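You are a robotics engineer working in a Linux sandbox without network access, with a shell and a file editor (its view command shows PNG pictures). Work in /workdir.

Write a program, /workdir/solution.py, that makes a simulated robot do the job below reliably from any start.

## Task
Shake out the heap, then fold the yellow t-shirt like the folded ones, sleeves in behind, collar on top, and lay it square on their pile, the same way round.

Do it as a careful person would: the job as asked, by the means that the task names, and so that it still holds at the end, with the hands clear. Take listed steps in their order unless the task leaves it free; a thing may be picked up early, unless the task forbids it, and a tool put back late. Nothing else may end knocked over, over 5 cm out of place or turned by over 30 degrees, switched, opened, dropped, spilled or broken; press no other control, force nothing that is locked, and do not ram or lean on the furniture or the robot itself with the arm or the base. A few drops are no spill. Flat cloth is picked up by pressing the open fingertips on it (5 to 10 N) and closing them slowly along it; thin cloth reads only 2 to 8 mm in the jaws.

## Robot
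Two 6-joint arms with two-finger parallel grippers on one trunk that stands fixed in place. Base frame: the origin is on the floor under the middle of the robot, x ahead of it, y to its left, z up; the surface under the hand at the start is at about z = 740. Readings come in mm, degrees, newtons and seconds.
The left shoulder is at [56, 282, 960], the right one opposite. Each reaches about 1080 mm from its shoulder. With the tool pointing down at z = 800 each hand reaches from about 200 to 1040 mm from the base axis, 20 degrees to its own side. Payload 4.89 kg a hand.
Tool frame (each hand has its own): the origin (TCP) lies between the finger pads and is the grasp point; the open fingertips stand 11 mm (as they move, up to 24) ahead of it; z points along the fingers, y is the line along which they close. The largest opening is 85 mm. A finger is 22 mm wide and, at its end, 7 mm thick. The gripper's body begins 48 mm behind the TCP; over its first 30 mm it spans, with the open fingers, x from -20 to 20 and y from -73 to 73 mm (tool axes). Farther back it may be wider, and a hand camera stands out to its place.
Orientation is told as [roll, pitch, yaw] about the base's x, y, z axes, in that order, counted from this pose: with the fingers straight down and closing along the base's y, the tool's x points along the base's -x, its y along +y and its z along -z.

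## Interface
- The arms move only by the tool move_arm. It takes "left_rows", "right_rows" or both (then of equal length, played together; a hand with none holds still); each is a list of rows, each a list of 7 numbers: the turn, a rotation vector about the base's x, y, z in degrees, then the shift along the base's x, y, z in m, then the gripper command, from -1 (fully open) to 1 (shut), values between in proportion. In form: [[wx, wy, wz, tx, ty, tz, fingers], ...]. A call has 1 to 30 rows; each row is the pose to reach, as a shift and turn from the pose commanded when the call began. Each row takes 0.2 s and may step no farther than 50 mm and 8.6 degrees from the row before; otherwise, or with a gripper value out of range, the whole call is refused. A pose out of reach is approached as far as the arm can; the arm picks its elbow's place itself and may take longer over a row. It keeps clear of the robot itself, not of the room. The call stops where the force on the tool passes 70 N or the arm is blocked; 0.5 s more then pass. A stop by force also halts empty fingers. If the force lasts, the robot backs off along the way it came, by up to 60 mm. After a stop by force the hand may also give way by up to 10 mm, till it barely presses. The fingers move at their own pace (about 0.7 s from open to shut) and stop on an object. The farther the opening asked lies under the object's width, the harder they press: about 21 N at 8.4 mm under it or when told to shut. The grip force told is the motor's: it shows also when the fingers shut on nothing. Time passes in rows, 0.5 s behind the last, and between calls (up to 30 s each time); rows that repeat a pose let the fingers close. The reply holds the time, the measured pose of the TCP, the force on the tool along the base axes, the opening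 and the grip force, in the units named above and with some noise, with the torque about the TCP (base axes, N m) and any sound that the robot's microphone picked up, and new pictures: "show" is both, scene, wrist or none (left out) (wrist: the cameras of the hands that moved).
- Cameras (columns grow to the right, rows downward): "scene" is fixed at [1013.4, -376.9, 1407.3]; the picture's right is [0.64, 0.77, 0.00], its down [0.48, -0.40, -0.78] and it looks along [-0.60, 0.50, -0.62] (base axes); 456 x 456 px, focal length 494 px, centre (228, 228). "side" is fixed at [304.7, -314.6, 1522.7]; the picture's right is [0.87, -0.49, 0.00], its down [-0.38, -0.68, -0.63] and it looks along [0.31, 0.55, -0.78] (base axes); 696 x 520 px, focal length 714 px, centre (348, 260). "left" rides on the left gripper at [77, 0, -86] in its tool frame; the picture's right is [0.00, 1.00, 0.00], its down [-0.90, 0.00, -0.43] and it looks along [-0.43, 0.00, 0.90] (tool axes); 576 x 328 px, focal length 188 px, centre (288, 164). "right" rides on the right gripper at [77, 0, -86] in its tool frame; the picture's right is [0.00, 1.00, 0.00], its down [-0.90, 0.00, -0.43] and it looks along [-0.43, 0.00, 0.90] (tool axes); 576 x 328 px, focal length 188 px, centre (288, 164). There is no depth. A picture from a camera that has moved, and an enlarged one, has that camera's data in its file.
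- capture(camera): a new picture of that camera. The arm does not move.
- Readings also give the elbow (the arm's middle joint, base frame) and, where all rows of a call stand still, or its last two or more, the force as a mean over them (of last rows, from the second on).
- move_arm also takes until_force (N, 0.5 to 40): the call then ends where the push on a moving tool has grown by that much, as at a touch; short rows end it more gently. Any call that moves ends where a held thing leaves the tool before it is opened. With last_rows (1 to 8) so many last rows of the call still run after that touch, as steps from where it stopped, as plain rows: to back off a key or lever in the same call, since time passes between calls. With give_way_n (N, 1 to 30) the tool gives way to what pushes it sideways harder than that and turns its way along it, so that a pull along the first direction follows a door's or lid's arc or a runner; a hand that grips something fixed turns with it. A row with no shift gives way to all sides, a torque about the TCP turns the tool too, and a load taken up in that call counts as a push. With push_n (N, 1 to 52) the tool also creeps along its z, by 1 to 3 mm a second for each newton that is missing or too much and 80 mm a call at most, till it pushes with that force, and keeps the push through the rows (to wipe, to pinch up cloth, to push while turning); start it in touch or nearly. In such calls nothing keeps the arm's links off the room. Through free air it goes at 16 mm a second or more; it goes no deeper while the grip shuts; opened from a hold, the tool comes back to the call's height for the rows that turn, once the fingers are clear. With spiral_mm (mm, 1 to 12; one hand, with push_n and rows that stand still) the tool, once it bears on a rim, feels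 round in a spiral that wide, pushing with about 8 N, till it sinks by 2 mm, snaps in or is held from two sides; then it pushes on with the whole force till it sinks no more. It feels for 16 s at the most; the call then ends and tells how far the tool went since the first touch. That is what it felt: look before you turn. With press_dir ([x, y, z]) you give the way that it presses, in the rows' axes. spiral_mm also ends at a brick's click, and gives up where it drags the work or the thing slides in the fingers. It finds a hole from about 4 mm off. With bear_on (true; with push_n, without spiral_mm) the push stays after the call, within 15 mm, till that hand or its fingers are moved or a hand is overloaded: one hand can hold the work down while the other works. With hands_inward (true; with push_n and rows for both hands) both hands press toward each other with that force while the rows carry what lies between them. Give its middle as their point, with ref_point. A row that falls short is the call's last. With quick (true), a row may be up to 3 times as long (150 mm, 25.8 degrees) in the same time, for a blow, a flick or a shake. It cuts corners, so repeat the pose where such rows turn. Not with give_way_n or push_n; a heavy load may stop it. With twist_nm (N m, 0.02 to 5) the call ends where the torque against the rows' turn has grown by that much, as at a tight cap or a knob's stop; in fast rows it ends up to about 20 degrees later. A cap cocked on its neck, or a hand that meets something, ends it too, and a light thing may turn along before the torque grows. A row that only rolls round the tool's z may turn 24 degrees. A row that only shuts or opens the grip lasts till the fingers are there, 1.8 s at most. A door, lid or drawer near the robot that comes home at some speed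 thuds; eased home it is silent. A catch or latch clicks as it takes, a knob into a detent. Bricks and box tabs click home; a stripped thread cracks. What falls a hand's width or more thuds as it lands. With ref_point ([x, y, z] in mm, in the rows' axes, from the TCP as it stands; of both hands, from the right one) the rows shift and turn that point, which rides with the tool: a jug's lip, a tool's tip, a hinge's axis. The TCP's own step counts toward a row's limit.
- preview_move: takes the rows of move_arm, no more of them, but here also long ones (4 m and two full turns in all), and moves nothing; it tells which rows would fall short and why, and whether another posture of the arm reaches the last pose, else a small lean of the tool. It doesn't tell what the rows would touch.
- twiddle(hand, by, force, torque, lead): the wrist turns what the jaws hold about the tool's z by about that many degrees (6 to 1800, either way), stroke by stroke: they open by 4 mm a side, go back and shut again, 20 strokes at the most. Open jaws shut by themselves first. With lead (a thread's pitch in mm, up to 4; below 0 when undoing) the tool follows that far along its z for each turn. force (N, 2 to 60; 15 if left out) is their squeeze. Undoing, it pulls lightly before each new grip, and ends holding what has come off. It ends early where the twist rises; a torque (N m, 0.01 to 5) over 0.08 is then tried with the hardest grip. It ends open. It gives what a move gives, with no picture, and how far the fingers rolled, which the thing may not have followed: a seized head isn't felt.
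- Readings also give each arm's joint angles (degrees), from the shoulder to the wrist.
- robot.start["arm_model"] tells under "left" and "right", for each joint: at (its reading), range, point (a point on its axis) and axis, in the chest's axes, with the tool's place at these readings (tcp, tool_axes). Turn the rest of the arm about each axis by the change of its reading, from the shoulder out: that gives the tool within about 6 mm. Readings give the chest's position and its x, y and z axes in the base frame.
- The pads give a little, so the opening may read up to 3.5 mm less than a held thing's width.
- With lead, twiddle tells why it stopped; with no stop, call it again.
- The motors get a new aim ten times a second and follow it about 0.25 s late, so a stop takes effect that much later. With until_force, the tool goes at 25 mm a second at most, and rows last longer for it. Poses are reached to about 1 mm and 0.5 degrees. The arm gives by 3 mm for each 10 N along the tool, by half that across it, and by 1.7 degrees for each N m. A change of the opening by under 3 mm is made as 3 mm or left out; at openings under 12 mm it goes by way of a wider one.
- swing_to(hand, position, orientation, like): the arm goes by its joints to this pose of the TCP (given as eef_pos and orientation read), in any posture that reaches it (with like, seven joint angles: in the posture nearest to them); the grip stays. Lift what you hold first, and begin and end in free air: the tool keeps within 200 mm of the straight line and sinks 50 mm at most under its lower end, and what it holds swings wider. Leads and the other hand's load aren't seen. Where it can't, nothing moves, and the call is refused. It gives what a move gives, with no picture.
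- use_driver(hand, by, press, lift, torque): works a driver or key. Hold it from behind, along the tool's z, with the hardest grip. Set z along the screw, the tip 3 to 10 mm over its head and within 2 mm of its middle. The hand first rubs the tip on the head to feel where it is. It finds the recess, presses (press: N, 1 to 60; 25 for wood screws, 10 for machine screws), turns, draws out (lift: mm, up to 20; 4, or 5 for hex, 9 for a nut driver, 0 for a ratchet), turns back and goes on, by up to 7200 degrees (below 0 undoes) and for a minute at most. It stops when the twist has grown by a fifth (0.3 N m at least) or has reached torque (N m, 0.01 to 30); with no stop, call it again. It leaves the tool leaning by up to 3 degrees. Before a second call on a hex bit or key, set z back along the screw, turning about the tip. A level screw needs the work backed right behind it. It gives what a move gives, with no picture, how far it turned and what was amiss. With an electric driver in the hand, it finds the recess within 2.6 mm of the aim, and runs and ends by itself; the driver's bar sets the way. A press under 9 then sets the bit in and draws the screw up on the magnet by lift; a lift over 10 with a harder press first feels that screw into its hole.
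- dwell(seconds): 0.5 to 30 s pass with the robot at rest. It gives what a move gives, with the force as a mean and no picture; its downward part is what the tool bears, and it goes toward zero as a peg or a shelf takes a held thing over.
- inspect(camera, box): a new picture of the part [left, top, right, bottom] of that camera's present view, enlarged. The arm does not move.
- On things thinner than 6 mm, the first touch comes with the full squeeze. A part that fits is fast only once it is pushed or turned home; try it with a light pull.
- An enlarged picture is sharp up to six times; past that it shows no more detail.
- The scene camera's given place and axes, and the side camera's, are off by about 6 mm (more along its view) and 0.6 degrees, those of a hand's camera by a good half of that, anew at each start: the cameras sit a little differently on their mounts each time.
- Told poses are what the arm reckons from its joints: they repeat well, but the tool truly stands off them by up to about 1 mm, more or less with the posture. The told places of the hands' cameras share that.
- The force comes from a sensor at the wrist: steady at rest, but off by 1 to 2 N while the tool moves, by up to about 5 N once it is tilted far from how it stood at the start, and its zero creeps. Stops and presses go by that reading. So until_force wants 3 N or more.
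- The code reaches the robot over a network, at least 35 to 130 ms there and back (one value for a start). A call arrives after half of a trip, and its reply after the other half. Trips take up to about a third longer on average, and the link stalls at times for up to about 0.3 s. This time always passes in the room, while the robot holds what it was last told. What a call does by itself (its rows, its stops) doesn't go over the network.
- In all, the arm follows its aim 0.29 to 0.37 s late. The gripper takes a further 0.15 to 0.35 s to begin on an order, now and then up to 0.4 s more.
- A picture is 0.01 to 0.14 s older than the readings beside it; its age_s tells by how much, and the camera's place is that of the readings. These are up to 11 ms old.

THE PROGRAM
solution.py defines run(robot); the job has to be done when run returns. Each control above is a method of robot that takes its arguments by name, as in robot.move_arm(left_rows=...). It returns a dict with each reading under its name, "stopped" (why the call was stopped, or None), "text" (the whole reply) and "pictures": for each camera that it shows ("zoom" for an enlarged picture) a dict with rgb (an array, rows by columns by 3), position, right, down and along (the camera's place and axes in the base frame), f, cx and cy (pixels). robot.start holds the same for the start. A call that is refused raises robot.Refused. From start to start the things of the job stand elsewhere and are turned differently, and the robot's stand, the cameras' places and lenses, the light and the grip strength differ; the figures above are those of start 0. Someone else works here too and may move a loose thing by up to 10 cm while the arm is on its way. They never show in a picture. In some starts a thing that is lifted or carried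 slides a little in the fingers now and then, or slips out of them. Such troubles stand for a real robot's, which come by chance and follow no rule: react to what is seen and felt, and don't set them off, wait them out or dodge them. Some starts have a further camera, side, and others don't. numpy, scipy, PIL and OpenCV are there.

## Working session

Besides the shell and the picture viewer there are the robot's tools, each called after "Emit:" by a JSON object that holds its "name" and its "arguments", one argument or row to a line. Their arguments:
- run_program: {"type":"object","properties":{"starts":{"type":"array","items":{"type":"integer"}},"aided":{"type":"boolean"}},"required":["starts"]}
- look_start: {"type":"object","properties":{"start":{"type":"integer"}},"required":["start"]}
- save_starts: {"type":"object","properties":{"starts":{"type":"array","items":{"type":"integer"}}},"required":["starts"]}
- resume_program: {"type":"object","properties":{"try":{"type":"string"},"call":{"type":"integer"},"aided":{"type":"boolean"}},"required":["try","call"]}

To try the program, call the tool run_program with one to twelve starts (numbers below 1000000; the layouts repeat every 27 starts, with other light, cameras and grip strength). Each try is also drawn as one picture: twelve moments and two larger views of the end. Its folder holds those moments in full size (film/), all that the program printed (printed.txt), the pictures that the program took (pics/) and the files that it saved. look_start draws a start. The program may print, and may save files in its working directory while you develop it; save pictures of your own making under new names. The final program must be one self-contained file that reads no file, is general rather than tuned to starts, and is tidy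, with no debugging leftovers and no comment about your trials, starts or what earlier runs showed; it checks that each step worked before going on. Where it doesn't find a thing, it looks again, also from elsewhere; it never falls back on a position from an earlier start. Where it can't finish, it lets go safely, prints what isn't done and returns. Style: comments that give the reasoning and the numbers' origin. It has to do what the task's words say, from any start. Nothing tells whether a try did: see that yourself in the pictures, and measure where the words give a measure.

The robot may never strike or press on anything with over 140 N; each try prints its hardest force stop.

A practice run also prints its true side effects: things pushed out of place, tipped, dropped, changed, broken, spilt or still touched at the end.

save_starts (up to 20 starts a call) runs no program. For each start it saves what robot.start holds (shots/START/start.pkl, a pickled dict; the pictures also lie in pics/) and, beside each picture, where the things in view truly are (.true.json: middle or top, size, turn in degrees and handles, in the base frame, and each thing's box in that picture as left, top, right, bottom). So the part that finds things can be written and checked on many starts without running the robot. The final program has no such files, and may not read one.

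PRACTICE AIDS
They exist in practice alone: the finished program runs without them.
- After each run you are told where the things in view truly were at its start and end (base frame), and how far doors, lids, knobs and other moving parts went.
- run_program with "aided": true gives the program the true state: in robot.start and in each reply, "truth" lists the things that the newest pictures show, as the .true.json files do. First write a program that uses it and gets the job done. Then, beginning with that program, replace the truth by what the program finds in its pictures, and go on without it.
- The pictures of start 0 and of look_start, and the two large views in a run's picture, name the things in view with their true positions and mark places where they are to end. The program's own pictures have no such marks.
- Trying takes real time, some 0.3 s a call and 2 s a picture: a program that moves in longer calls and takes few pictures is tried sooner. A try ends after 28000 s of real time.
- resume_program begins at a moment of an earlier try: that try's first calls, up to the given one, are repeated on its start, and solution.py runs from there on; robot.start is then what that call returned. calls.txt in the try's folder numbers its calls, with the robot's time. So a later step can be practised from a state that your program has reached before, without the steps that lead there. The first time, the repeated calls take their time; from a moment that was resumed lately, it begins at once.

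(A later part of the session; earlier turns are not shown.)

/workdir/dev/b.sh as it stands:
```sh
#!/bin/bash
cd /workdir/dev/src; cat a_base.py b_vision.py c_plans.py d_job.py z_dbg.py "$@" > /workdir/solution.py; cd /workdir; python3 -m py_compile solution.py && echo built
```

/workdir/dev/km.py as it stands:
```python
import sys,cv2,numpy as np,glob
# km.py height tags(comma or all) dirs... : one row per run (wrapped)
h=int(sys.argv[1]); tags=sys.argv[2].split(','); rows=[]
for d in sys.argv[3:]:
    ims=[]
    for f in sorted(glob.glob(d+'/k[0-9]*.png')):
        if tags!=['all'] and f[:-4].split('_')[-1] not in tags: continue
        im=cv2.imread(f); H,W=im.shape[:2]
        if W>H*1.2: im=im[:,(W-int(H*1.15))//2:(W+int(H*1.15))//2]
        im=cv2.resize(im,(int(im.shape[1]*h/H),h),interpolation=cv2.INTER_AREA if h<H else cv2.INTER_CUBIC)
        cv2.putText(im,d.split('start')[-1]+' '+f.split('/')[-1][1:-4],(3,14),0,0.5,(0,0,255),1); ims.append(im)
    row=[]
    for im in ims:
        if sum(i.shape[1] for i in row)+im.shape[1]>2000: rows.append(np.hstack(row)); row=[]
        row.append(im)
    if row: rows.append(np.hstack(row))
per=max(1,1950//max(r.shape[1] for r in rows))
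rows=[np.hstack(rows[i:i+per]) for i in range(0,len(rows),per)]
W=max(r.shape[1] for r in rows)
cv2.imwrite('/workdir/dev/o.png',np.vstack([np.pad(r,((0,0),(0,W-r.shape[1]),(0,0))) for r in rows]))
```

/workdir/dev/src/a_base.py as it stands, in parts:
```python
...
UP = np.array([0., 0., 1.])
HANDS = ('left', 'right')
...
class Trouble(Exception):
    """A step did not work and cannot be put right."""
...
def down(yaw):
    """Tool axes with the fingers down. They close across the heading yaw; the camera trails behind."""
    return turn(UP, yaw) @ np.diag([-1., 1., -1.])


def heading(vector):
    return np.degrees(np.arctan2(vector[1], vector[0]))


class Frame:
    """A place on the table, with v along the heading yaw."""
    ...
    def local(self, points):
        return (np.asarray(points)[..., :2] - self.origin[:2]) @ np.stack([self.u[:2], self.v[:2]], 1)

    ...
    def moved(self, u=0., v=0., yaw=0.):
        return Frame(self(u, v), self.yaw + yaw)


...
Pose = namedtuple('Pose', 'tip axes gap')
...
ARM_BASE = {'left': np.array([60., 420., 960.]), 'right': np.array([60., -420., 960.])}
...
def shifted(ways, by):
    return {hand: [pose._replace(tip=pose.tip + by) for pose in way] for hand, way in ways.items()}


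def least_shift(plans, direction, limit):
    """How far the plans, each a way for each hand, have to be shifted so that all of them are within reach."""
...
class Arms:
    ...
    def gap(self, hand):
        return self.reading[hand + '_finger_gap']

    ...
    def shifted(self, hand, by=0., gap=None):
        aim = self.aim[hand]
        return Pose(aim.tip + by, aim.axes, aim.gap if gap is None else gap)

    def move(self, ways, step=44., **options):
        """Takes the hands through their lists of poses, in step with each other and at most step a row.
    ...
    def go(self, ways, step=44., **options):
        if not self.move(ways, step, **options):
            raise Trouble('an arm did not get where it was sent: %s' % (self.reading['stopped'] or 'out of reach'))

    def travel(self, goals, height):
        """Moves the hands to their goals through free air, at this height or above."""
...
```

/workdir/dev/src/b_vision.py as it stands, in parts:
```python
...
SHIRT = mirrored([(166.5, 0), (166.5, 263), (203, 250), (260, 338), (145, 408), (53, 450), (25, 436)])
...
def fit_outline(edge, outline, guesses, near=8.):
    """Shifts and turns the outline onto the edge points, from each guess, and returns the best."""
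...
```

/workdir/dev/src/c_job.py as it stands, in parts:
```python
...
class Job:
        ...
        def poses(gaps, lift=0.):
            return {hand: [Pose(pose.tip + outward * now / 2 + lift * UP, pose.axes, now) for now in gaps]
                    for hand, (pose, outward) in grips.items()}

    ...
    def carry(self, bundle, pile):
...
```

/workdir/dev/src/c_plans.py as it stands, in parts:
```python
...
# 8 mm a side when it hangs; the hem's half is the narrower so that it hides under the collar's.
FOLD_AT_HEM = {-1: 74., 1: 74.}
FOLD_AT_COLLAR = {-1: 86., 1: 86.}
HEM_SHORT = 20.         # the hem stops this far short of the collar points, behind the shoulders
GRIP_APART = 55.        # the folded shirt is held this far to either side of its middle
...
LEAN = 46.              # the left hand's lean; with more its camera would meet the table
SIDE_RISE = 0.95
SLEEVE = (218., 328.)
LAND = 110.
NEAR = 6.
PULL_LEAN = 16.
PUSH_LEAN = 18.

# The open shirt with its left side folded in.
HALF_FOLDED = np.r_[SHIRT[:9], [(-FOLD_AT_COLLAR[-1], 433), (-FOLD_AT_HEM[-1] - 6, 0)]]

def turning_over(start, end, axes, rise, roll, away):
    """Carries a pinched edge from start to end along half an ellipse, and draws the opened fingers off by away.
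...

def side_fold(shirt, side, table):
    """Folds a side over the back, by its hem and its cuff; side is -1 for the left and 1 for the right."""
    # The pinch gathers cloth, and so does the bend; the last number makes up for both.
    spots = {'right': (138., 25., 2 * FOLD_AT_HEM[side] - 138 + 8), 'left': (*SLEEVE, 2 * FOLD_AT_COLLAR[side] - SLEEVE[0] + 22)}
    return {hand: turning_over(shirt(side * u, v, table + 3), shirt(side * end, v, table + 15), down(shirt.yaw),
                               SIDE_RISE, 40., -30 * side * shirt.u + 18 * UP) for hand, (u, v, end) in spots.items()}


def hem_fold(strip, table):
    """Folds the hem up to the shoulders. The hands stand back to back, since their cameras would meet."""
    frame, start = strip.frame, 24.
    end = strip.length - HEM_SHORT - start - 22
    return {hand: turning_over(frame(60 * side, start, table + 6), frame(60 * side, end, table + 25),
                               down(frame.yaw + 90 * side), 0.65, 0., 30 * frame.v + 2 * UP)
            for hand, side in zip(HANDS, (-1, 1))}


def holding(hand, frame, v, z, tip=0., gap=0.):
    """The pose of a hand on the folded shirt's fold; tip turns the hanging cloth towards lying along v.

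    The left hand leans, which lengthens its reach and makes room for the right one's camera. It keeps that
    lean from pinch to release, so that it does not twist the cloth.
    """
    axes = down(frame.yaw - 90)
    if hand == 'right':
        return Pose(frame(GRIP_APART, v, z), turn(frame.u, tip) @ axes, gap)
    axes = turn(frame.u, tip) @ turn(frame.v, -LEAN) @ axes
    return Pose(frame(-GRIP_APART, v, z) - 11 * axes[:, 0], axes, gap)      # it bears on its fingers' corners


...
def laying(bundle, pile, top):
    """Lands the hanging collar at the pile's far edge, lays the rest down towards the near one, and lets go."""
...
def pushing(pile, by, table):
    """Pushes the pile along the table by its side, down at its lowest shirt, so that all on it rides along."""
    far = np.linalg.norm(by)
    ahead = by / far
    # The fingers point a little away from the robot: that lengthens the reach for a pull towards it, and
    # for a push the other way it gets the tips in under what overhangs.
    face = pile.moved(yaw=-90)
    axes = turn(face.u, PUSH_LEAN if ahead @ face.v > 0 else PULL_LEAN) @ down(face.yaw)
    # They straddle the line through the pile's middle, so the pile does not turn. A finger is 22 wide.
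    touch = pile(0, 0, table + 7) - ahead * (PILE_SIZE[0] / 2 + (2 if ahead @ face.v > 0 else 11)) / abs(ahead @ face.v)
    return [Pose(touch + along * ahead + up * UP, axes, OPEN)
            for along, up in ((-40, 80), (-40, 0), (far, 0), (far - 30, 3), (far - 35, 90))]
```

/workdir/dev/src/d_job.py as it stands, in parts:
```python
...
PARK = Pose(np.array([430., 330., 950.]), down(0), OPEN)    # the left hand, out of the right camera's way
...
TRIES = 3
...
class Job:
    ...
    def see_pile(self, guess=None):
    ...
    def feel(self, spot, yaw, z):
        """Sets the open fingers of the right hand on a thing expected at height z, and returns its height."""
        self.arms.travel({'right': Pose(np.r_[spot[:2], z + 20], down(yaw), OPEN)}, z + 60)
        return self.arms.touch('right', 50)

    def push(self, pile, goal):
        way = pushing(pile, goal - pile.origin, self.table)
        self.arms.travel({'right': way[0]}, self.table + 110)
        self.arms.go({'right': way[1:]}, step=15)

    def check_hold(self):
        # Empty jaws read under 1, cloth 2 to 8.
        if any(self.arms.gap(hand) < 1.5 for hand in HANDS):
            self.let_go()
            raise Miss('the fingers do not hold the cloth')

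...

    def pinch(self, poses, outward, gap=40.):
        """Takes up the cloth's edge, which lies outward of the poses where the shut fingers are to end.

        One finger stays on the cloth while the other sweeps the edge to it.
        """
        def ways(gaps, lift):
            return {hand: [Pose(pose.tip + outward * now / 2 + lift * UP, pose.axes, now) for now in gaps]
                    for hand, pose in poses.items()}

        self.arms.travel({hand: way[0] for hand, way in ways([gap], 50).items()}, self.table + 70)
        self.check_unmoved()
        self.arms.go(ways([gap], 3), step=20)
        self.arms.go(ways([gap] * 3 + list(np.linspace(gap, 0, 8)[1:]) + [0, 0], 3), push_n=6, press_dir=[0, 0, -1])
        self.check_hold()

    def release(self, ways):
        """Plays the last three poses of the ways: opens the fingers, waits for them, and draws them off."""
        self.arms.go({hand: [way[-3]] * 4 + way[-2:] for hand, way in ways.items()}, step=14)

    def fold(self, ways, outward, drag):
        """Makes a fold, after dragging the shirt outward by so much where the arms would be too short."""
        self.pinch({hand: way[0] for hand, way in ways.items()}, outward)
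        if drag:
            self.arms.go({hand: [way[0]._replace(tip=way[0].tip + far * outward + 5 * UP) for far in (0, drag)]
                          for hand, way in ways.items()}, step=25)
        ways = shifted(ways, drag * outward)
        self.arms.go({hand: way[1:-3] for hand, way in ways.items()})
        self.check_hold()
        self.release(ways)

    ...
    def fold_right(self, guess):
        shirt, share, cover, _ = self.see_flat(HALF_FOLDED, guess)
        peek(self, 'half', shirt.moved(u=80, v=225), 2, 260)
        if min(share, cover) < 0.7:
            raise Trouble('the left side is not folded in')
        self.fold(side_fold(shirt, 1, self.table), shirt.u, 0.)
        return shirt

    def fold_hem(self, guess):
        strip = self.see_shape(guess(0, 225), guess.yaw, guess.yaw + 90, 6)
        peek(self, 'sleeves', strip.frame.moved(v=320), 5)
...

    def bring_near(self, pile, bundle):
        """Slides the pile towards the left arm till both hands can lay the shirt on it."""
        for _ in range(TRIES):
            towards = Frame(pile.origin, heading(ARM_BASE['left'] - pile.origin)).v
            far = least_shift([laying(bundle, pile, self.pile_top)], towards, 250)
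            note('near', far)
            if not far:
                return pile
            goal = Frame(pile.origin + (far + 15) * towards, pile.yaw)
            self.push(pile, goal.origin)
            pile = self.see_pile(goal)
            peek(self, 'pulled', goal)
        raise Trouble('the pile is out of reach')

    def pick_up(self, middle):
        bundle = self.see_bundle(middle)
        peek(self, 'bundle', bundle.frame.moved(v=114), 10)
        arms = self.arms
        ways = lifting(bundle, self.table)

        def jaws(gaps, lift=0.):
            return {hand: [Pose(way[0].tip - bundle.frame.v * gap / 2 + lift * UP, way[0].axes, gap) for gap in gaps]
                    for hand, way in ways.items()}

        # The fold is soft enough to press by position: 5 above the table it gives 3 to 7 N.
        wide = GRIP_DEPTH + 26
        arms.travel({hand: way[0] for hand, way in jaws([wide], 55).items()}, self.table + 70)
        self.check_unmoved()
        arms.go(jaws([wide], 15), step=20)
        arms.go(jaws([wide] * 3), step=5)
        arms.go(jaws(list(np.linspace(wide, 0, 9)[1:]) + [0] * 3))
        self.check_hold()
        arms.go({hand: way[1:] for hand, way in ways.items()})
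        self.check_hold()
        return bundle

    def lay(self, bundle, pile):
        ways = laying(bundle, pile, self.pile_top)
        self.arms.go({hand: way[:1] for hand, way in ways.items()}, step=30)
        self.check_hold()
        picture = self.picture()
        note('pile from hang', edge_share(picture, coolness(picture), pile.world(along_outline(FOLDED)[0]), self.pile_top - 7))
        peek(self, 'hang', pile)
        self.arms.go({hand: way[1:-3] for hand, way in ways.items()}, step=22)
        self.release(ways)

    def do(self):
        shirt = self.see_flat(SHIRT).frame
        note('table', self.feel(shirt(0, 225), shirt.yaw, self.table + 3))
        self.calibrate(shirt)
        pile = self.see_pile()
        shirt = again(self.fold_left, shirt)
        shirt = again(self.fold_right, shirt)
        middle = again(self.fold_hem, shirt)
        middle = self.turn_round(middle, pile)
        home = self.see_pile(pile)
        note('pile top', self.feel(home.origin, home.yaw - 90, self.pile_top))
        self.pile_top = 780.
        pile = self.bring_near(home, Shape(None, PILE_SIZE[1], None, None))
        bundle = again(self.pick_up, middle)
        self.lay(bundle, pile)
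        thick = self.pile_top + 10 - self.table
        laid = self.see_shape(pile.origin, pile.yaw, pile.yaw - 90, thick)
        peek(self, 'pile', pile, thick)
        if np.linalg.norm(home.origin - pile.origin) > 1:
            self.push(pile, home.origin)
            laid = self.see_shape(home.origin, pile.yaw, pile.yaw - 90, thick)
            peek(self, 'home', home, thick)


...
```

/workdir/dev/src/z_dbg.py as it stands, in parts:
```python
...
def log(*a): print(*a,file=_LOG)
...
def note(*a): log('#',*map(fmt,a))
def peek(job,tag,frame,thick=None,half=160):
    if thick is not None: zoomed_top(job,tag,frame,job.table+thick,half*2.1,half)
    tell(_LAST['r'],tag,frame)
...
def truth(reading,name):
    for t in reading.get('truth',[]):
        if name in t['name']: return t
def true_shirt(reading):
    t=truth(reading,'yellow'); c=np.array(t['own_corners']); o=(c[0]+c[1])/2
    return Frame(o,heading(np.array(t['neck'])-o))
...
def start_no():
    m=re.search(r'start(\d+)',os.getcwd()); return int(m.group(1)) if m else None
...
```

```bash
cd /workdir; grep -H "W sleeves\|W arc" runs/027_start*/log.txt | awk -F: '{print $1, $2}' | grep sleeves | cut -c10-200; grep -H "W half" runs/024_start*/log.txt | cut -c10-170; python3 dev/km.py 300 sleeves runs/027_start{26,53,80,107,134,161,269,296,323}
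```

```text
start107/log.txt    W sleeves hem [0, -314, 758] [-20, -314, 757] slv [23, 18, 767] [-58, 21, 769] neck [-1, 114, 742] top 772.0 box [-55, 131] [-84, -314] [72, -319] [76, 110] pile none blue
start134/log.txt    W sleeves hem [9, -311, 763] [-15, -312, 759] slv [2, 34, 752] [-52, 31, 759] neck [4, 114, 742] top 769.0 box [-86, 108] [-85, -316] [75, -320] [85, 109] pile none blue n
start161/log.txt    W sleeves hem [8, -315, 764] [-15, -318, 758] slv [-2, 37, 751] [-32, 19, 771] neck [0, 113, 742] top 778.0 box [-78, 110] [-86, -318] [75, -320] [79, 109] pile none blue 
start26/log.txt    W sleeves hem [7, -311, 750] [-18, -313, 759] slv [25, 18, 759] [-37, 20, 768] neck [1, 113, 742] top 768.0 box [-87, 108] [-86, -317] [69, -318] [90, 100] pile none blue n
start269/log.txt    W sleeves hem [-2, -312, 751] [-22, -314, 760] slv [31, 25, 767] [-54, 38, 762] neck [-3, 111, 742] top 772.0 box [-75, 113] [-89, -315] [67, -320] [84, 102] pile none blu
start296/log.txt    W sleeves hem [5, -312, 757] [-16, -316, 758] slv [47, 3, 759] [-48, 3, 771] neck [-5, 111, 742] top 771.0 box [-78, 114] [-85, -319] [75, -319] [76, 110] pile none blue n
start323/log.txt    W sleeves hem [1, -313, 757] [-14, -314, 759] slv [29, 25, 762] [-44, 40, 757] neck [-6, 111, 742] top 772.0 box [-93, 105] [-87, -316] [71, -319] [90, 87] pile none blue 
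start53/log.txt    W sleeves hem [-3, -310, 751] [-18, -318, 760] slv [32, 8, 763] [-45, 25, 767] neck [-5, 112, 742] top 767.0 box [-77, 114] [-89, -318] [66, -319] [84, 104] pile none blue 
start80/log.txt    W sleeves hem [6, -313, 765] [-16, -318, 758] slv [14, 28, 761] [-53, 22, 777] neck [-2, 113, 742] top 778.0 box [-56, 129] [-82, -318] [76, -318] [75, 111] pile none blue 
start104/log.txt:   W half hem [87, -223, 742] [-89, -217, 756] slv [-28, 110, 767] [169, 124, 742] neck [-81, 209, 742] top 767.0 box [-153, -225] [87, -223] [1
start18/log.txt:   W half hem [88, -223, 742] [-85, -222, 759] slv [-37, 115, 762] [172, 124, 742] neck [-79, 209, 742] top 763.0 box [-156, -224] [88, -223] [17
start25/log.txt:   W half hem [84, -228, 742] [-82, -215, 753] slv [-32, 111, 767] [174, 119, 742] neck [-78, 207, 742] top 767.0 box [-159, 204] [-158, -224] [8
start35/log.txt:   W half hem [86, -225, 742] [-88, -220, 758] slv [-21, 110, 764] [174, 122, 742] neck [-76, 209, 742] top 764.0 box [-157, 205] [-156, -224] [8
start41/log.txt:   W half hem [87, -224, 742] [-90, -224, 758] slv [-41, 110, 765] [171, 123, 742] neck [-79, 207, 742] top 765.0 box [-160, 203] [-158, -226] [8
start41/log.txt:   W half hem [74, -221, 745] [-89, -223, 758] slv [-40, 110, 765] [156, 120, 746] neck [-79, 208, 742] top 765.0 box [-161, 204] [-157, -226] [7
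start41/log.txt:   W half hem [73, -221, 742] [-89, -223, 758] slv [-40, 110, 765] [155, 120, 745] neck [-78, 208, 742] top 765.0 box [-160, 204] [-157, -226] [7
start42/log.txt:   W half hem [84, -226, 742] [-88, -217, 755] slv [-22, 109, 767] [174, 120, 743] neck [-77, 208, 742] top 767.0 box [-159, 205] [-154, -225] [8
start56/log.txt:   W half hem [83, -225, 742] [-84, -218, 757] slv [-38, 109, 773] [170, 122, 742] neck [-82, 207, 742] top 773.0 box [-161, 201] [-158, -225] [8
start6/log.txt:   W half hem [84, -225, 742] [-85, -223, 758] slv [-27, 110, 762] [170, 123, 742] neck [-82, 208, 742] top 762.0 box [-164, 202] [-157, -226] [84
start70/log.txt:   W half hem [81, -226, 742] [-84, -218, 757] slv [-19, 123, 755] [171, 120, 742] neck [-80, 209, 742] top 761.0 box [-150, -223] [81, -226] [17
start78/log.txt:   W half hem [85, -224, 742] [-87, -217, 752] slv [-37, 109, 767] [171, 123, 742] neck [-80, 209, 742] top 767.0 box [-159, 205] [-160, -224] [8
start90/log.txt:   W half hem [85, -223, 742] [-95, -219, 757] slv [-42, 115, 768] [170, 124, 742] neck [-82, 210, 742] top 768.0 box [-160, -224] [85, -223] [17
start93/log.txt:   W half hem [83, -227, 742] [-85, -222, 755] slv [-39, 108, 762] [171, 120, 742] neck [-81, 208, 742] top 768.0 box [-152, 209] [-160, -226] [8
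```

View /workdir/dev/o.png

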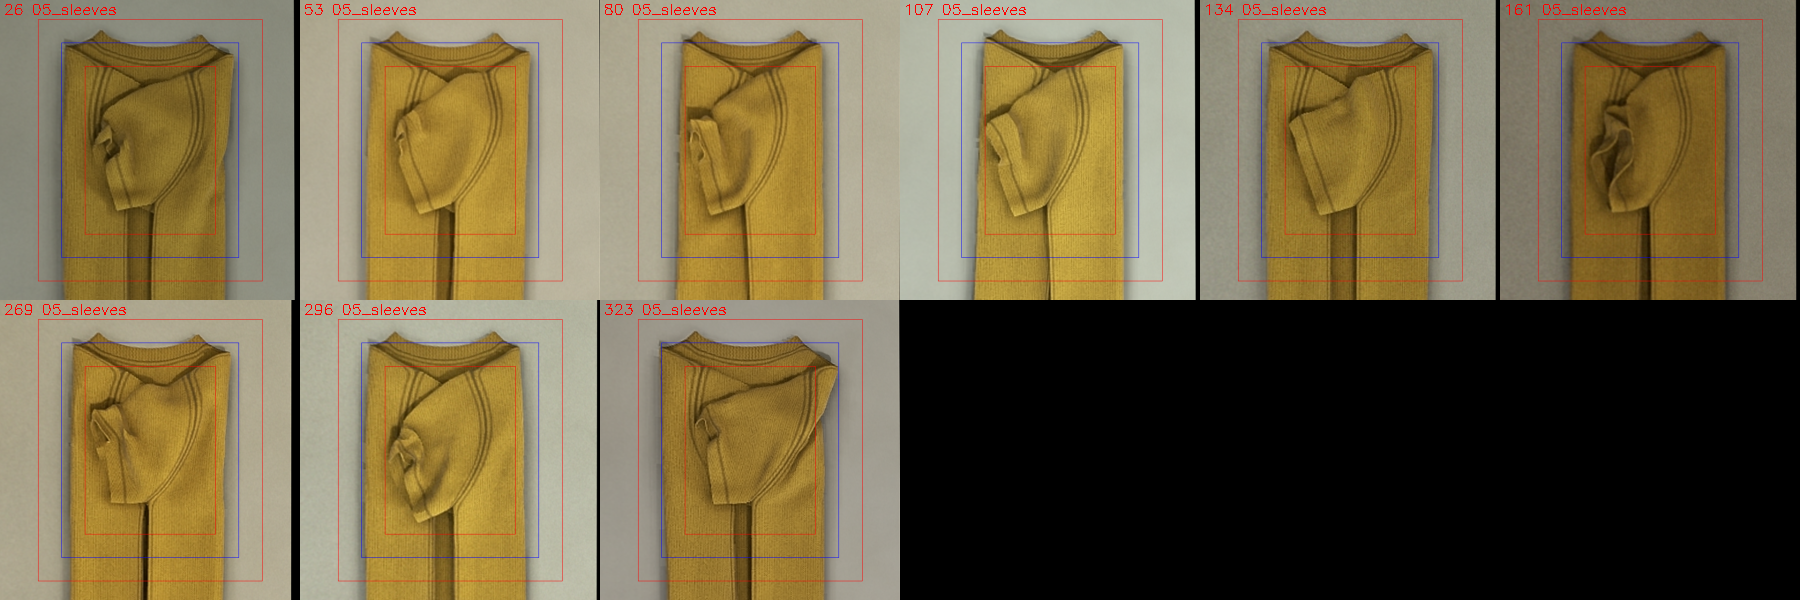

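```bash
cd /workdir; python3 - <<'E'
import glob,re,collections,numpy as np
S=collections.defaultdict(list)
for f in sorted(glob.glob('runs/02[0-7]*/log.txt')):
    k=0
    for l in open(f):
        if 'push_n' in l and 'n=12' in l:
            g=re.findall(r'\| (\w) tip .*? g ([\d.]+)/',l)
            for h,v in g: S[(k,h)].append(float(v))
            k+=1
for k in sorted(S): print(k,len(S[k]),np.sort(S[k])[:14],np.median(S[k]))
E
ls runs | sed 's/_.*//' | uniq -c | tail -12
```

```text
(0, 'l') 70 [2.8 2.8 2.8 2.9 2.9 3.  3.1 3.1 3.1 3.1 3.1 3.2 3.2 3.2] 3.5
(0, 'r') 70 [0.  1.9 2.1 2.3 2.3 2.4 2.4 2.5 2.9 2.9 3.1 3.1 3.1 3.1] 3.6
(1, 'l') 69 [1.9 2.  2.  2.9 2.9 2.9 3.1 3.1 3.1 3.2 3.2 3.2 3.2 3.2] 3.6
(1, 'r') 69 [0.  0.  0.  0.8 2.8 2.8 2.8 2.8 2.8 2.8 2.8 2.9 2.9 2.9] 3.6
(2, 'l') 57 [0.  1.2 2.6 2.8 2.8 2.9 3.1 3.2 3.2 3.2 3.2 3.2 3.2 3.2] 4.4
(2, 'r') 57 [0.  0.  1.5 2.4 2.8 2.8 2.8 2.8 2.9 2.9 2.9 2.9 3.1 3.1] 3.6
(3, 'l') 1 [3.6] 3.6
(3, 'r') 4 [ 0.8 85.1 85.1 85.7] 85.1
      4 016
      1 017
      8 018
      8 019
     11 020
     12 021
     12 022
     12 023
     12 024
      1 025
      1 026
     12 027
```

```bash
cd /workdir; python3 - <<'E'
import glob,re,collections,numpy as np
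for f in sorted(glob.glob('runs/02[0-7]*/log.txt')):
    out=[]
    for l in open(f):
        if 'push_n' in l and 'n=12' in l:
            g=re.findall(r'\| (\w) tip .*? g ([\d.]+)/',l)
            out.append(' '.join(h+v for h,v in g))
    if any(float(x[1:])<2.2 for o in out for x in o.split()): print(f[5:-8],out, open(f).readline()[:100].strip())
E
```

```text
020_start219 ['r4.1 l3.6', 'r3.2 l4.8', 'l1.2 r1.5'] # V {'m': 'D2', 'short': 10, 'hem': 82}
020_start246 ['r2.4 l3.5', 'r5.6 l3.8', 'l0.0 r0.0'] # V {'m': 'D1', 'short': 10, 'hem': 82}
020_start30 ['r4.8 l2.8', 'r3.2 l2.0', 'l3.2 r2.4'] # V {'m': 'E2', 'short': 10, 'hem': 82, 'over': 48, 'th': 35, 'apart': 58}
021_start111 ['r0.0 l3.6'] # V {'depth': 40}
021_start138 ['r3.6 l3.1', 'r3.6 l1.9', 'l6.0 r3.1'] # V {'depth': 20}
022_start30 ['r4.4 l2.8', 'r2.8 l2.0', 'l4.0 r4.8'] # V {}
024_start41 ['r4.5 l3.6', 'r0.8 l4.5', 'r0.0 l2.8', 'r0.8 l3.6'] # V {'FOLD_AT_HEM': {-1: 76, 1: 62}, 'LAND': 100, 'NEAR': 14}
024_start78 ['r2.1 l4.0', 'r3.6 l4.0', 'l5.5 r4.4'] # V {'FOLD_AT_HEM': {-1: 68, 1: 60}, 'FOLD_AT_COLLAR': {-1: 86, 1: 88}, 'LAND': 100, 'NEAR': 10}
027_start188 ['r3.6 l3.2', 'r0.0 l3.2'] # V {'rise': 1.1, 'su': 205, 'sv': 345, 'dv': 0, 'hem': 74, 'col': 86, 'extra': 22, 'roll': 40}
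027_start215 ['r3.6 l3.2', 'r0.0 l2.9'] # V {'rise': 0.95, 'su': 218, 'sv': 328, 'dv': 0, 'hem': 60, 'col': 88, 'extra': 22, 'roll': 40}
027_start242 ['r1.9 l3.3', 'r0.0 l4.1'] # V {'rise': 1.1, 'su': 218, 'sv': 328, 'dv': 0, 'hem': 60, 'col': 88, 'extra': 22, 'roll': 40}
```

```bash
cd /workdir; cat > dev/src/t9.py <<'E'
def main(robot):
    self=Job(robot); arms=self.arms; rng=np.random.default_rng(start_no())
    arms.travel({'left':PARK},900)
    combos=[(d,f) for d in (18,24,30,36,42) for f in (6,9)]*3
    rng.shuffle(combos)
    for i,(d,f) in enumerate(combos[:28]):
        side=(-1,1)[i%2]
        r=robot.capture(camera='scene'); t=truth(r,'yellow'); S=true_shirt(r)
        c=S.local(np.array(t['own_corners'])[:2]); c=c[np.argmax(side*c[:,0])]
        out=side*S.u; P=S(c[0]-side*d,c[1]+25,743); gap=d+12.
        W=lambda gaps,lift:{'right':[Pose(P+out*g/2+lift*UP,down(S.yaw),g) for g in gaps]}
        arms.travel({'right':W([gap],40)['right'][0]},790)
        arms.go(W([gap],3),step=20)
        arms.go(W([gap]*3+list(np.linspace(gap,0,8)[1:])+[0,0],3),push_n=f,press_dir=[0,0,-1])
        g0=arms.gap('right')
        arms.go({'right':[Pose(P+20*UP,down(S.yaw),0),Pose(P+out*(d-4)+8*UP,down(S.yaw),0)]},step=15)
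        g1=arms.gap('right')
        arms.go({'right':[arms.shifted('right',0.,30)]*4+[arms.shifted('right',50*UP+out*10,30)]},step=25)
        log('P',i,side,d,f,g0,g1,'corner',c)
E
dev/b.sh t9.py
```

```text
built
```

Emit:
{"name": "run_program", "arguments": {
  "starts": [26,53,80,107,134,161],
  "aided": true
}}

```text
start 26: the program ran to its end; ended at 317 s after 169 calls; force stops 0; side effects: none; picture: runs/028_start26/film.png
truly, at the start (base frame, mm): yellow t-shirt middle [588.0, 11.0, 742.0], its own corners (two of the hem, then the upper outer ends) [[549.0, -272.0, 742.0], [307.0, -43.0, 742.0], [484.0, 268.0, 743.0], [850.0, -80.0, 743.0]], the middle of its top edge [727.0, 158.0, 742.0], 100% lying open; folded green t-shirt middle [786.0, -349.0, 771.0], turned -42.0 degrees; folded blue t-shirt middle [799.0, -344.0, 750.0], turned -44.0 degrees
truly, at the end (base frame, mm): yellow t-shirt middle [513.0, -119.0, 733.0], its own corners (two of the hem, then the upper outer ends) [[534.0, -355.0, 674.0], [339.0, -133.0, 629.0], [370.0, 109.0, 743.0], [768.0, -188.0, 741.0]], the middle of its top edge [626.0, 37.0, 742.0], 83% lying open; folded green t-shirt middle [786.0, -349.0, 771.0], turned -42.0 degrees; folded blue t-shirt middle [799.0, -344.0, 750.0], turned -44.0 degrees

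start 53: the program ran to its end; ended at 324 s after 169 calls; force stops 0; side effects: none; picture: runs/028_start53/film.png
truly, at the start (base frame, mm): yellow t-shirt middle [588.0, 11.0, 742.0], its own corners (two of the hem, then the upper outer ends) [[549.0, -272.0, 742.0], [307.0, -43.0, 742.0], [484.0, 268.0, 743.0], [850.0, -80.0, 743.0]], the middle of its top edge [727.0, 158.0, 742.0], 100% lying open; folded green t-shirt middle [786.0, -349.0, 771.0], turned -42.0 degrees; folded blue t-shirt middle [799.0, -344.0, 750.0], turned -44.0 degrees
truly, at the end (base frame, mm): yellow t-shirt middle [458.0, -108.0, 725.0], its own corners (two of the hem, then the upper outer ends) [[459.0, -285.0, 615.0], [285.0, -75.0, 616.0], [362.0, 138.0, 743.0], [663.0, -239.0, 741.0]], the middle of its top edge [599.0, 15.0, 742.0], 72% lying open; folded green t-shirt middle [786.0, -349.0, 771.0], turned -42.0 degrees; folded blue t-shirt middle [799.0, -344.0, 750.0], turned -44.0 degrees

start 80: the program ran to its end; ended at 329 s after 169 calls; force stops 0; side effects: none; picture: runs/028_start80/film.png
truly, at the start (base frame, mm): yellow t-shirt middle [588.0, 11.0, 742.0], its own corners (two of the hem, then the upper outer ends) [[549.0, -272.0, 742.0], [307.0, -43.0, 742.0], [484.0, 268.0, 743.0], [850.0, -80.0, 743.0]], the middle of its top edge [727.0, 158.0, 742.0], 100% lying open; folded green t-shirt middle [786.0, -349.0, 771.0], turned -42.0 degrees; folded blue t-shirt middle [799.0, -344.0, 750.0], turned -44.0 degrees
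truly, at the end (base frame, mm): yellow t-shirt middle [506.0, -118.0, 733.0], its own corners (two of the hem, then the upper outer ends) [[512.0, -342.0, 669.0], [318.0, -129.0, 627.0], [369.0, 96.0, 741.0], [756.0, -197.0, 741.0]], the middle of its top edge [625.0, 35.0, 742.0], 80% lying open; folded green t-shirt middle [786.0, -349.0, 771.0], turned -42.0 degrees; folded blue t-shirt middle [799.0, -344.0, 750.0], turned -44.0 degrees

start 107: the program ran to its end; ended at 316 s after 169 calls; force stops 0; side effects: none; picture: runs/028_start107/film.png
truly, at the start (base frame, mm): yellow t-shirt middle [588.0, 11.0, 742.0], its own corners (two of the hem, then the upper outer ends) [[549.0, -272.0, 742.0], [307.0, -43.0, 742.0], [484.0, 268.0, 743.0], [850.0, -80.0, 743.0]], the middle of its top edge [727.0, 158.0, 742.0], 100% lying open; folded green t-shirt middle [786.0, -349.0, 771.0], turned -42.0 degrees; folded blue t-shirt middle [799.0, -344.0, 750.0], turned -44.0 degrees
truly, at the end (base frame, mm): yellow t-shirt middle [486.0, -109.0, 729.0], its own corners (two of the hem, then the upper outer ends) [[492.0, -308.0, 635.0], [288.0, -101.0, 628.0], [380.0, 139.0, 743.0], [723.0, -221.0, 741.0]], the middle of its top edge [620.0, 24.0, 742.0], 80% lying open; folded green t-shirt middle [786.0, -349.0, 771.0], turned -42.0 degrees; folded blue t-shirt middle [799.0, -344.0, 750.0], turned -44.0 degrees

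start 134: the program ran to its end; ended at 316 s after 169 calls; force stops 0; side effects: none; picture: runs/028_start134/film.png
truly, at the start (base frame, mm): yellow t-shirt middle [588.0, 11.0, 742.0], its own corners (two of the hem, then the upper outer ends) [[549.0, -272.0, 742.0], [307.0, -43.0, 742.0], [484.0, 268.0, 743.0], [850.0, -80.0, 743.0]], the middle of its top edge [727.0, 158.0, 742.0], 100% lying open; folded green t-shirt middle [786.0, -349.0, 771.0], turned -42.0 degrees; folded blue t-shirt middle [799.0, -344.0, 750.0], turned -44.0 degrees
truly, at the end (base frame, mm): yellow t-shirt middle [476.0, -92.0, 733.0], its own corners (two of the hem, then the upper outer ends) [[484.0, -281.0, 655.0], [286.0, -92.0, 634.0], [373.0, 154.0, 742.0], [685.0, -204.0, 742.0]], the middle of its top edge [615.0, 43.0, 742.0], 77% lying open; folded green t-shirt middle [786.0, -349.0, 771.0], turned -42.0 degrees; folded blue t-shirt middle [799.0, -344.0, 750.0], turned -44.0 degrees

start 161: the program ran to its end; ended at 321 s after 169 calls; force stops 0; side effects: none; picture: runs/028_start161/film.png
truly, at the start (base frame, mm): yellow t-shirt middle [588.0, 11.0, 742.0], its own corners (two of the hem, then the upper outer ends) [[549.0, -272.0, 742.0], [307.0, -43.0, 742.0], [484.0, 268.0, 743.0], [850.0, -80.0, 743.0]], the middle of its top edge [727.0, 158.0, 742.0], 100% lying open; folded green t-shirt middle [786.0, -349.0, 771.0], turned -42.0 degrees; folded blue t-shirt middle [799.0, -344.0, 750.0], turned -44.0 degrees
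truly, at the end (base frame, mm): yellow t-shirt middle [440.0, -70.0, 730.0], its own corners (two of the hem, then the upper outer ends) [[415.0, -246.0, 613.0], [240.0, -29.0, 654.0], [387.0, 189.0, 743.0], [631.0, -225.0, 742.0]], the middle of its top edge [601.0, 31.0, 742.0], 76% lying open; folded green t-shirt middle [786.0, -349.0, 771.0], turned -42.0 degrees; folded blue t-shirt middle [799.0, -344.0, 750.0], turned -44.0 degrees
```

```bash
cd /workdir; for s in 26 53 80 107 134 161; do echo $s; grep "^P" runs/028_start$s/log.txt | head -14 | awk '{printf "%s/%s:%s,%s  ", $4,$5,$6,$7}'; echo; done
```

```text
26
30/6:4.4,4.0  42/9:3.6,3.6  18/9:2.4,2.4  30/9:4.0,4.0  42/6:4.4,4.4  36/6:5.2,3.2  24/9:4.4,4.4  30/9:4.4,4.4  18/6:2.8,2.8  42/9:3.2,3.2  36/9:5.6,3.6  42/6:3.6,3.6  36/6:5.2,3.2  24/9:2.4,2.4  
53
24/9:2.8,2.8  36/6:3.1,3.1  24/6:3.1,3.1  30/9:2.8,2.8  30/6:3.1,3.1  24/9:2.5,2.5  36/6:3.6,3.6  42/6:3.1,3.1  42/9:3.6,3.6  18/6:2.5,2.5  36/9:3.6,3.6  36/9:3.1,3.1  30/6:3.1,3.1  18/6:2.5,2.5  
80
18/6:0.0,0.0  24/9:4.9,4.3  36/6:2.9,2.9  24/9:4.3,4.3  18/6:0.0,0.0  30/6:3.5,3.5  42/9:3.2,3.2  36/9:3.2,3.2  18/9:0.0,0.0  18/6:2.0,2.0  18/9:2.0,2.0  30/9:2.9,2.9  24/9:3.2,3.2  42/6:3.5,3.5  
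107
24/9:2.7,2.7  36/9:3.7,3.7  36/6:2.7,2.7  42/6:3.1,3.1  36/9:2.4,2.4  18/9:3.7,2.0  24/9:2.7,2.4  42/9:3.7,3.7  18/9:2.7,2.7  24/9:2.4,2.4  42/6:3.7,3.7  30/6:3.1,2.7  18/6:2.7,2.7  30/6:3.1,3.1  
134
30/6:4.3,4.0  36/9:3.1,3.1  36/9:3.1,3.1  18/6:0.0,0.0  42/9:3.7,3.7  18/6:0.9,0.3  18/9:2.8,2.8  24/9:4.3,4.0  24/6:2.5,2.5  30/9:3.1,3.1  18/6:2.5,2.5  30/9:3.7,3.7  42/6:3.1,3.1  18/9:4.0,4.0  
161
42/9:3.1,3.1  18/9:0.0,0.0  30/9:4.8,3.1  18/6:0.0,0.0  30/6:4.8,3.1  36/9:3.1,3.1  30/6:3.1,3.1  36/9:3.6,3.6  42/9:3.1,3.1  18/9:2.8,2.8  24/6:3.6,3.6  24/9:2.8,2.8  24/9:3.6,3.6  24/6:2.5,2.5  
```

```bash
cd /workdir; cat dev/chk2.py; cat dev/lay.py; grep -h "# near\|# pile (" runs/024_start{42,56,78}/log.txt | cut -c1-100
```

```text
exec(open('/workdir/dev/lay.py').read().replace("__name__=='__main__'","False"))
exec(open('/workdir/dev/src/b_vision.py').read()); exec(open('/workdir/dev/src/c_plans.py').read())
def worst(w): return {h[0]:round(max(shortfall(h,p) for p in way)) for h,way in w.items()}
for n,(S,P) in L.items():
    if P is None: continue
    T=740
    a,b=side_fold(S,-1,T),side_fold(S,1,T)
    b0=shifted({h:w[:1] for h,w in b.items()},20*S.u+50*UP)
    d=least_shift([a,b,b0],-S.u,220); d1=least_shift([a],-S.u,220)
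    S2=S.moved(u=-d); st=Shape(S2,443,None,0); hf=hem_fold(st,T); d2=least_shift([hf],-S.v,150)
    B=Shape(S2.moved(v=443-d2,yaw=180).moved(v=0),230,None,0)
    B=Shape(S2.moved(v=443-d2,yaw=180),230,None,0)
    tw=Frame(B.frame.origin,heading(ARM_BASE['right']-B.frame.origin)).v
    d3=least_shift([lifting(B,T)],tw,200)
    tp=Frame(P.origin,heading(ARM_BASE['left']-P.origin)).v
    la=laying(B,P,781); d4=least_shift([la],tp,260)
    print(n,d4,d4 and [round(shortfall("right",p)) for p in pushing(P,d4*tp,T)])
import json,glob,sys,numpy as np
exec(open('/workdir/dev/src/a_base.py').read())
L={}
for n in range(27):
    T={}
    for f in glob.glob(f'/workdir/shots/{n}/pics/*.true.json'):
        for t in json.load(open(f))['things']: T[t['name']]=t
    y=T['yellow t-shirt']; c=np.array(y['own_corners']); o=(c[0]+c[1])/2
    S=Frame(o,heading(np.array(y['neck'])-o)); g=T.get('folded green t-shirt')
    P=g and Frame(g['centre'],g['yaw']+90); L[n]=(S,P)
    if __name__=='__main__': print(n,o.round(),round(S.yaw),g and (g['centre'],round(P.yaw),g['foot_top_z'],g['size'],S.local(P.origin).round()),[k for k in T if 'yellow' not in k and 'green t' not in k])
# pile (frame=F(856.2,-486.7,55.6) share=1.00 cover=1.00 error=1.22)
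# pile (frame=F(856.6,-486.8,55.6) share=1.00 cover=1.00 error=1.11)
# near 190.00
# pile (frame=F(714.9,-341.5,59.2) share=1.00 cover=1.00 error=1.54)
# near 10.00
# pile (frame=F(695.9,-327.8,62.6) share=1.00 cover=1.00 error=1.51)
# near 5.00
# pile (frame=F(680.2,-317.0,65.6) share=1.00 cover=1.00 error=1.45)
# pile (frame=F(792.2,-417.6,60.4) share=1.00 cover=1.00 error=0.99)
# pile (frame=F(792.4,-417.0,60.2) share=1.00 cover=1.00 error=0.94)
# near 115.00
# pile (frame=F(697.7,-329.3,63.8) share=1.00 cover=1.00 error=1.14)
# near 10.00
# pile (frame=F(677.4,-315.5,67.0) share=1.00 cover=1.00 error=1.06)
# near 5.00
# pile (frame=F(661.0,-303.7,69.7) share=1.00 cover=1.00 error=1.01)
# pile (frame=F(807.2,-432.6,69.0) share=1.00 cover=1.00 error=0.95)
# pile (frame=F(807.5,-432.7,69.0) share=1.00 cover=1.00 error=0.96)
# near 185.00
# pile (frame=F(666.2,-300.8,71.9) share=1.00 cover=1.00 error=1.11)
# near 15.00
# pile (frame=F(642.8,-283.5,76.0) share=1.00 cover=1.00 error=1.10)
# near 10.00
# pile (frame=F(624.6,-269.6,78.7) share=1.00 cover=1.00 error=1.09)
```

```bash
cd /workdir; cp -r dev/src dev/src_bak1; python3 - <<'E'
import re
p='dev/src/c_plans.py'; s=open(p).read()
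s=s.replace("""FOLD_AT_HEM = {-1: 74., 1: 74.}
FOLD_AT_COLLAR = {-1: 86., 1: 86.}
""","""FOLD_AT_HEM = 74.
FOLD_AT_COLLAR = 86.
PINCH_DEPTH = 34.       # how far in from an edge it is pinched; at 20 the cloth slips under the fingers
""")
s=s.replace("""SIDE_RISE = 0.95
SLEEVE = (218., 328.)
LAND = 110.
NEAR = 6.
PULL_LEAN = 16.
PUSH_LEAN = 18.
""","""SLEEVE_DV = -10.
LAND = 104.
NEAR = 8.
PULL_LEAN = 16.
PUSH_LEAN = 18.
PUSH_UP = 7.
""")
s=s.replace("[(-FOLD_AT_COLLAR[-1], 433), (-FOLD_AT_HEM[-1] - 6, 0)]","[(-FOLD_AT_COLLAR, 433), (-FOLD_AT_HEM - 6, 0)]")
a=s.index("def side_fold"); b=s.index("def holding")
s=s[:a]+'''def side_fold(shirt, side, table):
    """Folds a side over the back, by its hem and its cuff; side is -1 for the left and 1 for the right."""
    corner = SHIRT[0, 0] - PINCH_DEPTH
    # Each spot ends at its mirror image in the fold, less what the pinch and the bend take up (8 and 22).
    # The cuff also goes 10 towards the hem, which draws the shoulder in.
    spots = {'right': (corner, 25., 2 * FOLD_AT_HEM - corner + 8, 25.),
             'left': (218., 328., 2 * FOLD_AT_COLLAR - 218 + 22, 328. + SLEEVE_DV)}
    return {hand: turning_over(shirt(side * u, v, table + 3), shirt(side * end_u, end_v, table + 15), down(shirt.yaw),
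                               0.95, 40., -30 * side * shirt.u + 18 * UP)
            for hand, (u, v, end_u, end_v) in spots.items()}


def hem_fold(strip, table):
    """Folds the hem up to the shoulders. The hands stand back to back, since their cameras would meet."""
    frame = strip.frame
    end = strip.length - HEM_SHORT - HEM_DEPTH - 22
    return {hand: turning_over(frame(60 * side, HEM_DEPTH, table + 6), frame(60 * side, end, table + 25),
                               down(frame.yaw + 90 * side), 0.65, 0., 30 * frame.v + 2 * UP)
            for hand, side in zip(HANDS, (-1, 1))}


'''+s[b:]
s=s.replace("HEM_SHORT = 20. ","HEM_DEPTH = 30.\nHEM_SHORT = 20. ")
s=s.replace("pile(0, 0, table + 7)","pile(0, 0, table + PUSH_UP)")
open(p,'w').write(s)

p='dev/src/d_job.py'; s=open(p).read()
s=s.replace('''    def push(self, pile, goal):
        way = pushing(pile, goal - pile.origin, self.table)
''','''    def push(self, pile, goal):
        """Slides the pile to the goal. The fingers stand as the goal does, so repeated pushes do not turn it on."""
        way = pushing(Frame(pile.origin, goal.yaw), goal.origin - pile.origin, self.table)
''')
s=s.replace('''    def pinch(self, poses, outward, gap=40.):
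        """Takes up the cloth's edge, which lies outward of the poses where the shut fingers are to end.

        One finger stays on the cloth while the other sweeps the edge to it.
        """
        def ways(gaps, lift):
            return {hand: [Pose(pose.tip + outward * now / 2 + lift * UP, pose.axes, now) for now in gaps]
                    for hand, pose in poses.items()}

''','''    def pinch(self, poses, outward):
        """Takes up the cloth's edge, which lies outward of the poses where the shut fingers are to end.

        One finger stays on the cloth while the other sweeps the edge to it.
        """
        def spot(pose):
            # Where the edge lies further in than planned, as after a miss, the pinch follows it.
            seen = Frame(pose.tip, heading(outward)).local(self.last_seen[0])
            depth = seen[np.abs(seen[:, 0]) < 11, 1].max(initial=0.)
            note('depth', depth)
            return pose.tip - outward * max(0., PINCH_DEPTH - 4 - depth)

        def ways(gaps, lift):
            return {hand: [Pose(spots[hand] + outward * now / 2 + lift * UP, pose.axes, now) for now in gaps]
                    for hand, pose in poses.items()}

        spots = {hand: spot(pose) for hand, pose in poses.items()}
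        gap = PINCH_DEPTH + 10
''')
s=s.replace('''    def release(self, ways):''','''    def carry(self, ways, step=44., **options):
        """Moves the hands with the cloth in them. A call stops where it slips out, so the hold is checked first."""
        arrived = self.arms.move(ways, step, **options)
        self.check_hold()
        if not arrived:
            raise Trouble('the arms could not carry the shirt: %s' % (self.arms.reading['stopped'] or 'out of reach'))

    def release(self, ways):''')
s=s.replace('''            self.arms.go({hand: [way[0]._replace(tip=way[0].tip + far * outward + 5 * UP) for far in (0, drag)]
                          for hand, way in ways.items()}, step=25)
        ways = shifted(ways, drag * outward)
        self.arms.go({hand: way[1:-3] for hand, way in ways.items()})
        self.check_hold()
''','''            self.carry({hand: [way[0]._replace(tip=way[0].tip + far * outward + 5 * UP) for far in (0, drag)]
                        for hand, way in ways.items()}, step=25)
        ways = shifted(ways, drag * outward)
        self.carry({hand: way[1:-3] for hand, way in ways.items()})
''')
s=s.replace('''            raise Trouble('the left side is not folded in')
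''','''            raise Trouble('the left side is not folded in')
        # A fold is never quite where it was planned, so only the half that still lies open tells the place.
        edge = self.last_seen[0]
        shirt = fit_outline(edge[shirt.local(edge)[:, 0] > -40], SHIRT, [shirt]).frame
        peek(self, 'refit', shirt.moved(u=80, v=225))
''')
a=s.index("    def bring_near"); b=s.index("    def pick_up")
s=s[:a]+'''    def bring_near(self, pile, bundle):
        """Slides the pile towards the left arm till both hands can lay the shirt on it."""
        for _ in range(TRIES):
            towards = Frame(pile.origin, heading(ARM_BASE['left'] - pile.origin)).v
            far = least_shift([laying(bundle, pile, self.pile_top)], towards, 300)
            note('near', far)
            if far <= 5:        # the arm's length leaves that much to spare
                return pile
            # The pile may turn by a few degrees and trail behind the fingers, which costs up to 30 of reach.
            goal = Frame(pile.origin + (far + 30) * towards, self.home.yaw)
            self.push(pile, goal)
            pile = self.see_pile(goal)
        raise Trouble('the pile is out of reach')

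'''+s[b:]
s=s.replace('''        arms.go({hand: way[1:] for hand, way in ways.items()})
        self.check_hold()
''','''        self.carry({hand: way[1:] for hand, way in ways.items()})
''')
s=s.replace('''        self.arms.go({hand: way[:1] for hand, way in ways.items()}, step=30)
        self.check_hold()
''','''        self.carry({hand: way[:1] for hand, way in ways.items()}, step=30)
''')
s=s.replace('''        note('table', self.feel(shirt(0, 225), shirt.yaw, self.table + 3))
''','''        note('touch', self.feel(shirt(0, 225), shirt.yaw, self.table + 3))
        self.arms.go({'right': [self.arms.aim['right']] * 4}, push_n=5, press_dir=[0, 0, -1])
        note('press', self.arms.aim['right'].tip[2])
''')
s=s.replace('''        home = self.see_pile(pile)
        note('pile top', self.feel(home.origin, home.yaw - 90, self.pile_top))
        self.pile_top = 780.
''','''        home = self.home = self.see_pile(pile)
        self.pile_top = self.feel(home.origin, home.yaw - 90, self.pile_top) - 1
        note('pile top', self.pile_top)
''')
s=s.replace("self.push(pile, home.origin)","self.push(pile, home)")
open(p,'w').write(s)
E
cat > dev/src/v.py <<'E'
VARS=[{},dict(PUSH_LEAN=22.,PUSH_UP=7.5,HEM_SHORT=14.)]
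E
dev/b.sh v.py; python3 dev/lay.py | cut -c1-150
```

```text
built
0 [ 413. -212.  742.] 44 ([764.0, -405.0, 771.0], 56, [761.0, 782.0], [189.0, 229.0, 21.0], array([383., 117.])) ['folded blue t-shirt']
1 [ 441. -150.  742.] 42 ([789.0, -350.0, 771.0], 58, [761.0, 782.0], [189.0, 229.0, 21.0], array([382., 123.])) ['folded blue t-shirt']
2 [ 431. -212.  742.] 52 ([793.0, -417.0, 771.0], 60, [761.0, 782.0], [189.0, 229.0, 21.0], array([412.,  61.])) ['folded blue t-shirt']
3 [ 476. -136.  742.] 44 ([796.0, -370.0, 771.0], 48, [761.0, 782.0], [189.0, 229.0, 21.0], array([390.,  70.])) ['folded blue t-shirt']
4 [ 482. -247.  742.] 46 ([807.0, -448.0, 771.0], 46, [761.0, 782.0], [189.0, 229.0, 21.0], array([372.,  84.])) ['folded blue t-shirt']
5 [ 480. -156.  742.] 50 ([876.0, -352.0, 771.0], 45, [761.0, 782.0], [189.0, 229.0, 21.0], array([428., 108.])) ['folded blue t-shirt']
6 [ 490. -192.  742.] 44 ([893.0, -380.0, 771.0], 52, [761.0, 782.0], [189.0, 229.0, 21.0], array([416., 157.])) ['folded blue t-shirt']
7 [ 468. -174.  742.] 46 ([777.0, -338.0, 771.0], 46, [761.0, 782.0], [189.0, 229.0, 21.0], array([337.,  95.])) ['folded blue t-shirt']
8 [ 488. -194.  742.] 45 ([898.0, -391.0, 771.0], 41, [761.0, 782.0], [189.0, 229.0, 21.0], array([428., 152.])) ['folded blue t-shirt']
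9 [ 447. -278.  742.] 41 ([850.0, -467.0, 771.0], 39, [761.0, 782.0], [189.0, 229.0, 21.0], array([407., 180.])) ['folded blue t-shirt']
10 [ 458. -167.  742.] 49 ([831.0, -405.0, 771.0], 57, [761.0, 782.0], [189.0, 229.0, 21.0], array([437.,  67.])) ['folded blue t-shirt']
11 [ 454. -186.  742.] 46 ([797.0, -353.0, 771.0], 48, [761.0, 782.0], [189.0, 229.0, 21.0], array([363., 117.])) ['folded blue t-shirt']
12 [ 505. -194.  742.] 44 ([882.0, -359.0, 771.0], 31, [761.0, 782.0], [189.0, 229.0, 21.0], array([381., 156.])) ['folded blue t-shirt']
13 [ 472. -150.  742.] 50 ([837.0, -404.0, 771.0], 42, [761.0, 782.0], [189.0, 229.0, 21.0], array([442.,  43.])) ['folded blue t-shirt']
14 [ 458. -236.  742.] 50 ([798.0, -428.0, 771.0], 65, [761.0, 782.0], [189.0, 229.0, 21.0], array([385.,  69.])) ['folded blue t-shirt']
15 [ 492. -248.  742.] 44 ([856.0, -486.0, 771.0], 54, [761.0, 782.0], [189.0, 229.0, 21.0], array([424.,  95.])) ['folded blue t-shirt']
16 [ 476. -240.  742.] 41 ([880.0, -489.0, 771.0], 44, [761.0, 782.0], [189.0, 229.0, 21.0], array([454., 140.])) ['folded blue t-shirt']
17 [ 492. -202.  742.] 44 ([844.0, -445.0, 771.0], 46, [761.0, 782.0], [189.0, 229.0, 21.0], array([419.,  86.])) ['folded blue t-shirt']
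18 [ 448. -273.  742.] 42 ([876.0, -505.0, 771.0], 55, [761.0, 782.0], [189.0, 229.0, 21.0], array([459., 160.])) ['folded blue t-shirt']
19 [ 426. -142.  742.] 38 ([786.0, -419.0, 771.0], 34, [761.0, 782.0], [189.0, 229.0, 21.0], array([440., 109.])) ['folded blue t-shirt']
20 [ 460. -110.  742.] 44 ([843.0, -354.0, 771.0], 48, [761.0, 782.0], [189.0, 229.0, 21.0], array([443., 103.])) ['folded blue t-shirt']
21 [ 390. -230.  742.] 46 ([767.0, -416.0, 771.0], 38, [761.0, 782.0], [189.0, 229.0, 21.0], array([401., 126.])) ['folded blue t-shirt']
22 [ 488. -146.  742.] 49 ([823.0, -303.0, 771.0], 46, [761.0, 782.0], [189.0, 229.0, 21.0], array([355., 104.])) ['folded blue t-shirt']
23 [ 462. -275.  742.] 42 None []
24 [ 454. -227.  742.] 47 ([807.0, -431.0, 771.0], 68, [761.0, 782.0], [189.0, 229.0, 21.0], array([397.,  93.])) ['folded blue t-shirt']
25 [ 464. -224.  742.] 47 ([855.0, -397.0, 771.0], 22, [761.0, 782.0], [189.0, 229.0, 21.0], array([404., 140.])) ['folded blue t-shirt']
26 [ 428. -158.  742.] 47 ([786.0, -349.0, 771.0], 48, [761.0, 782.0], [189.0, 229.0, 21.0], array([392., 107.])) ['folded blue t-shirt']
```

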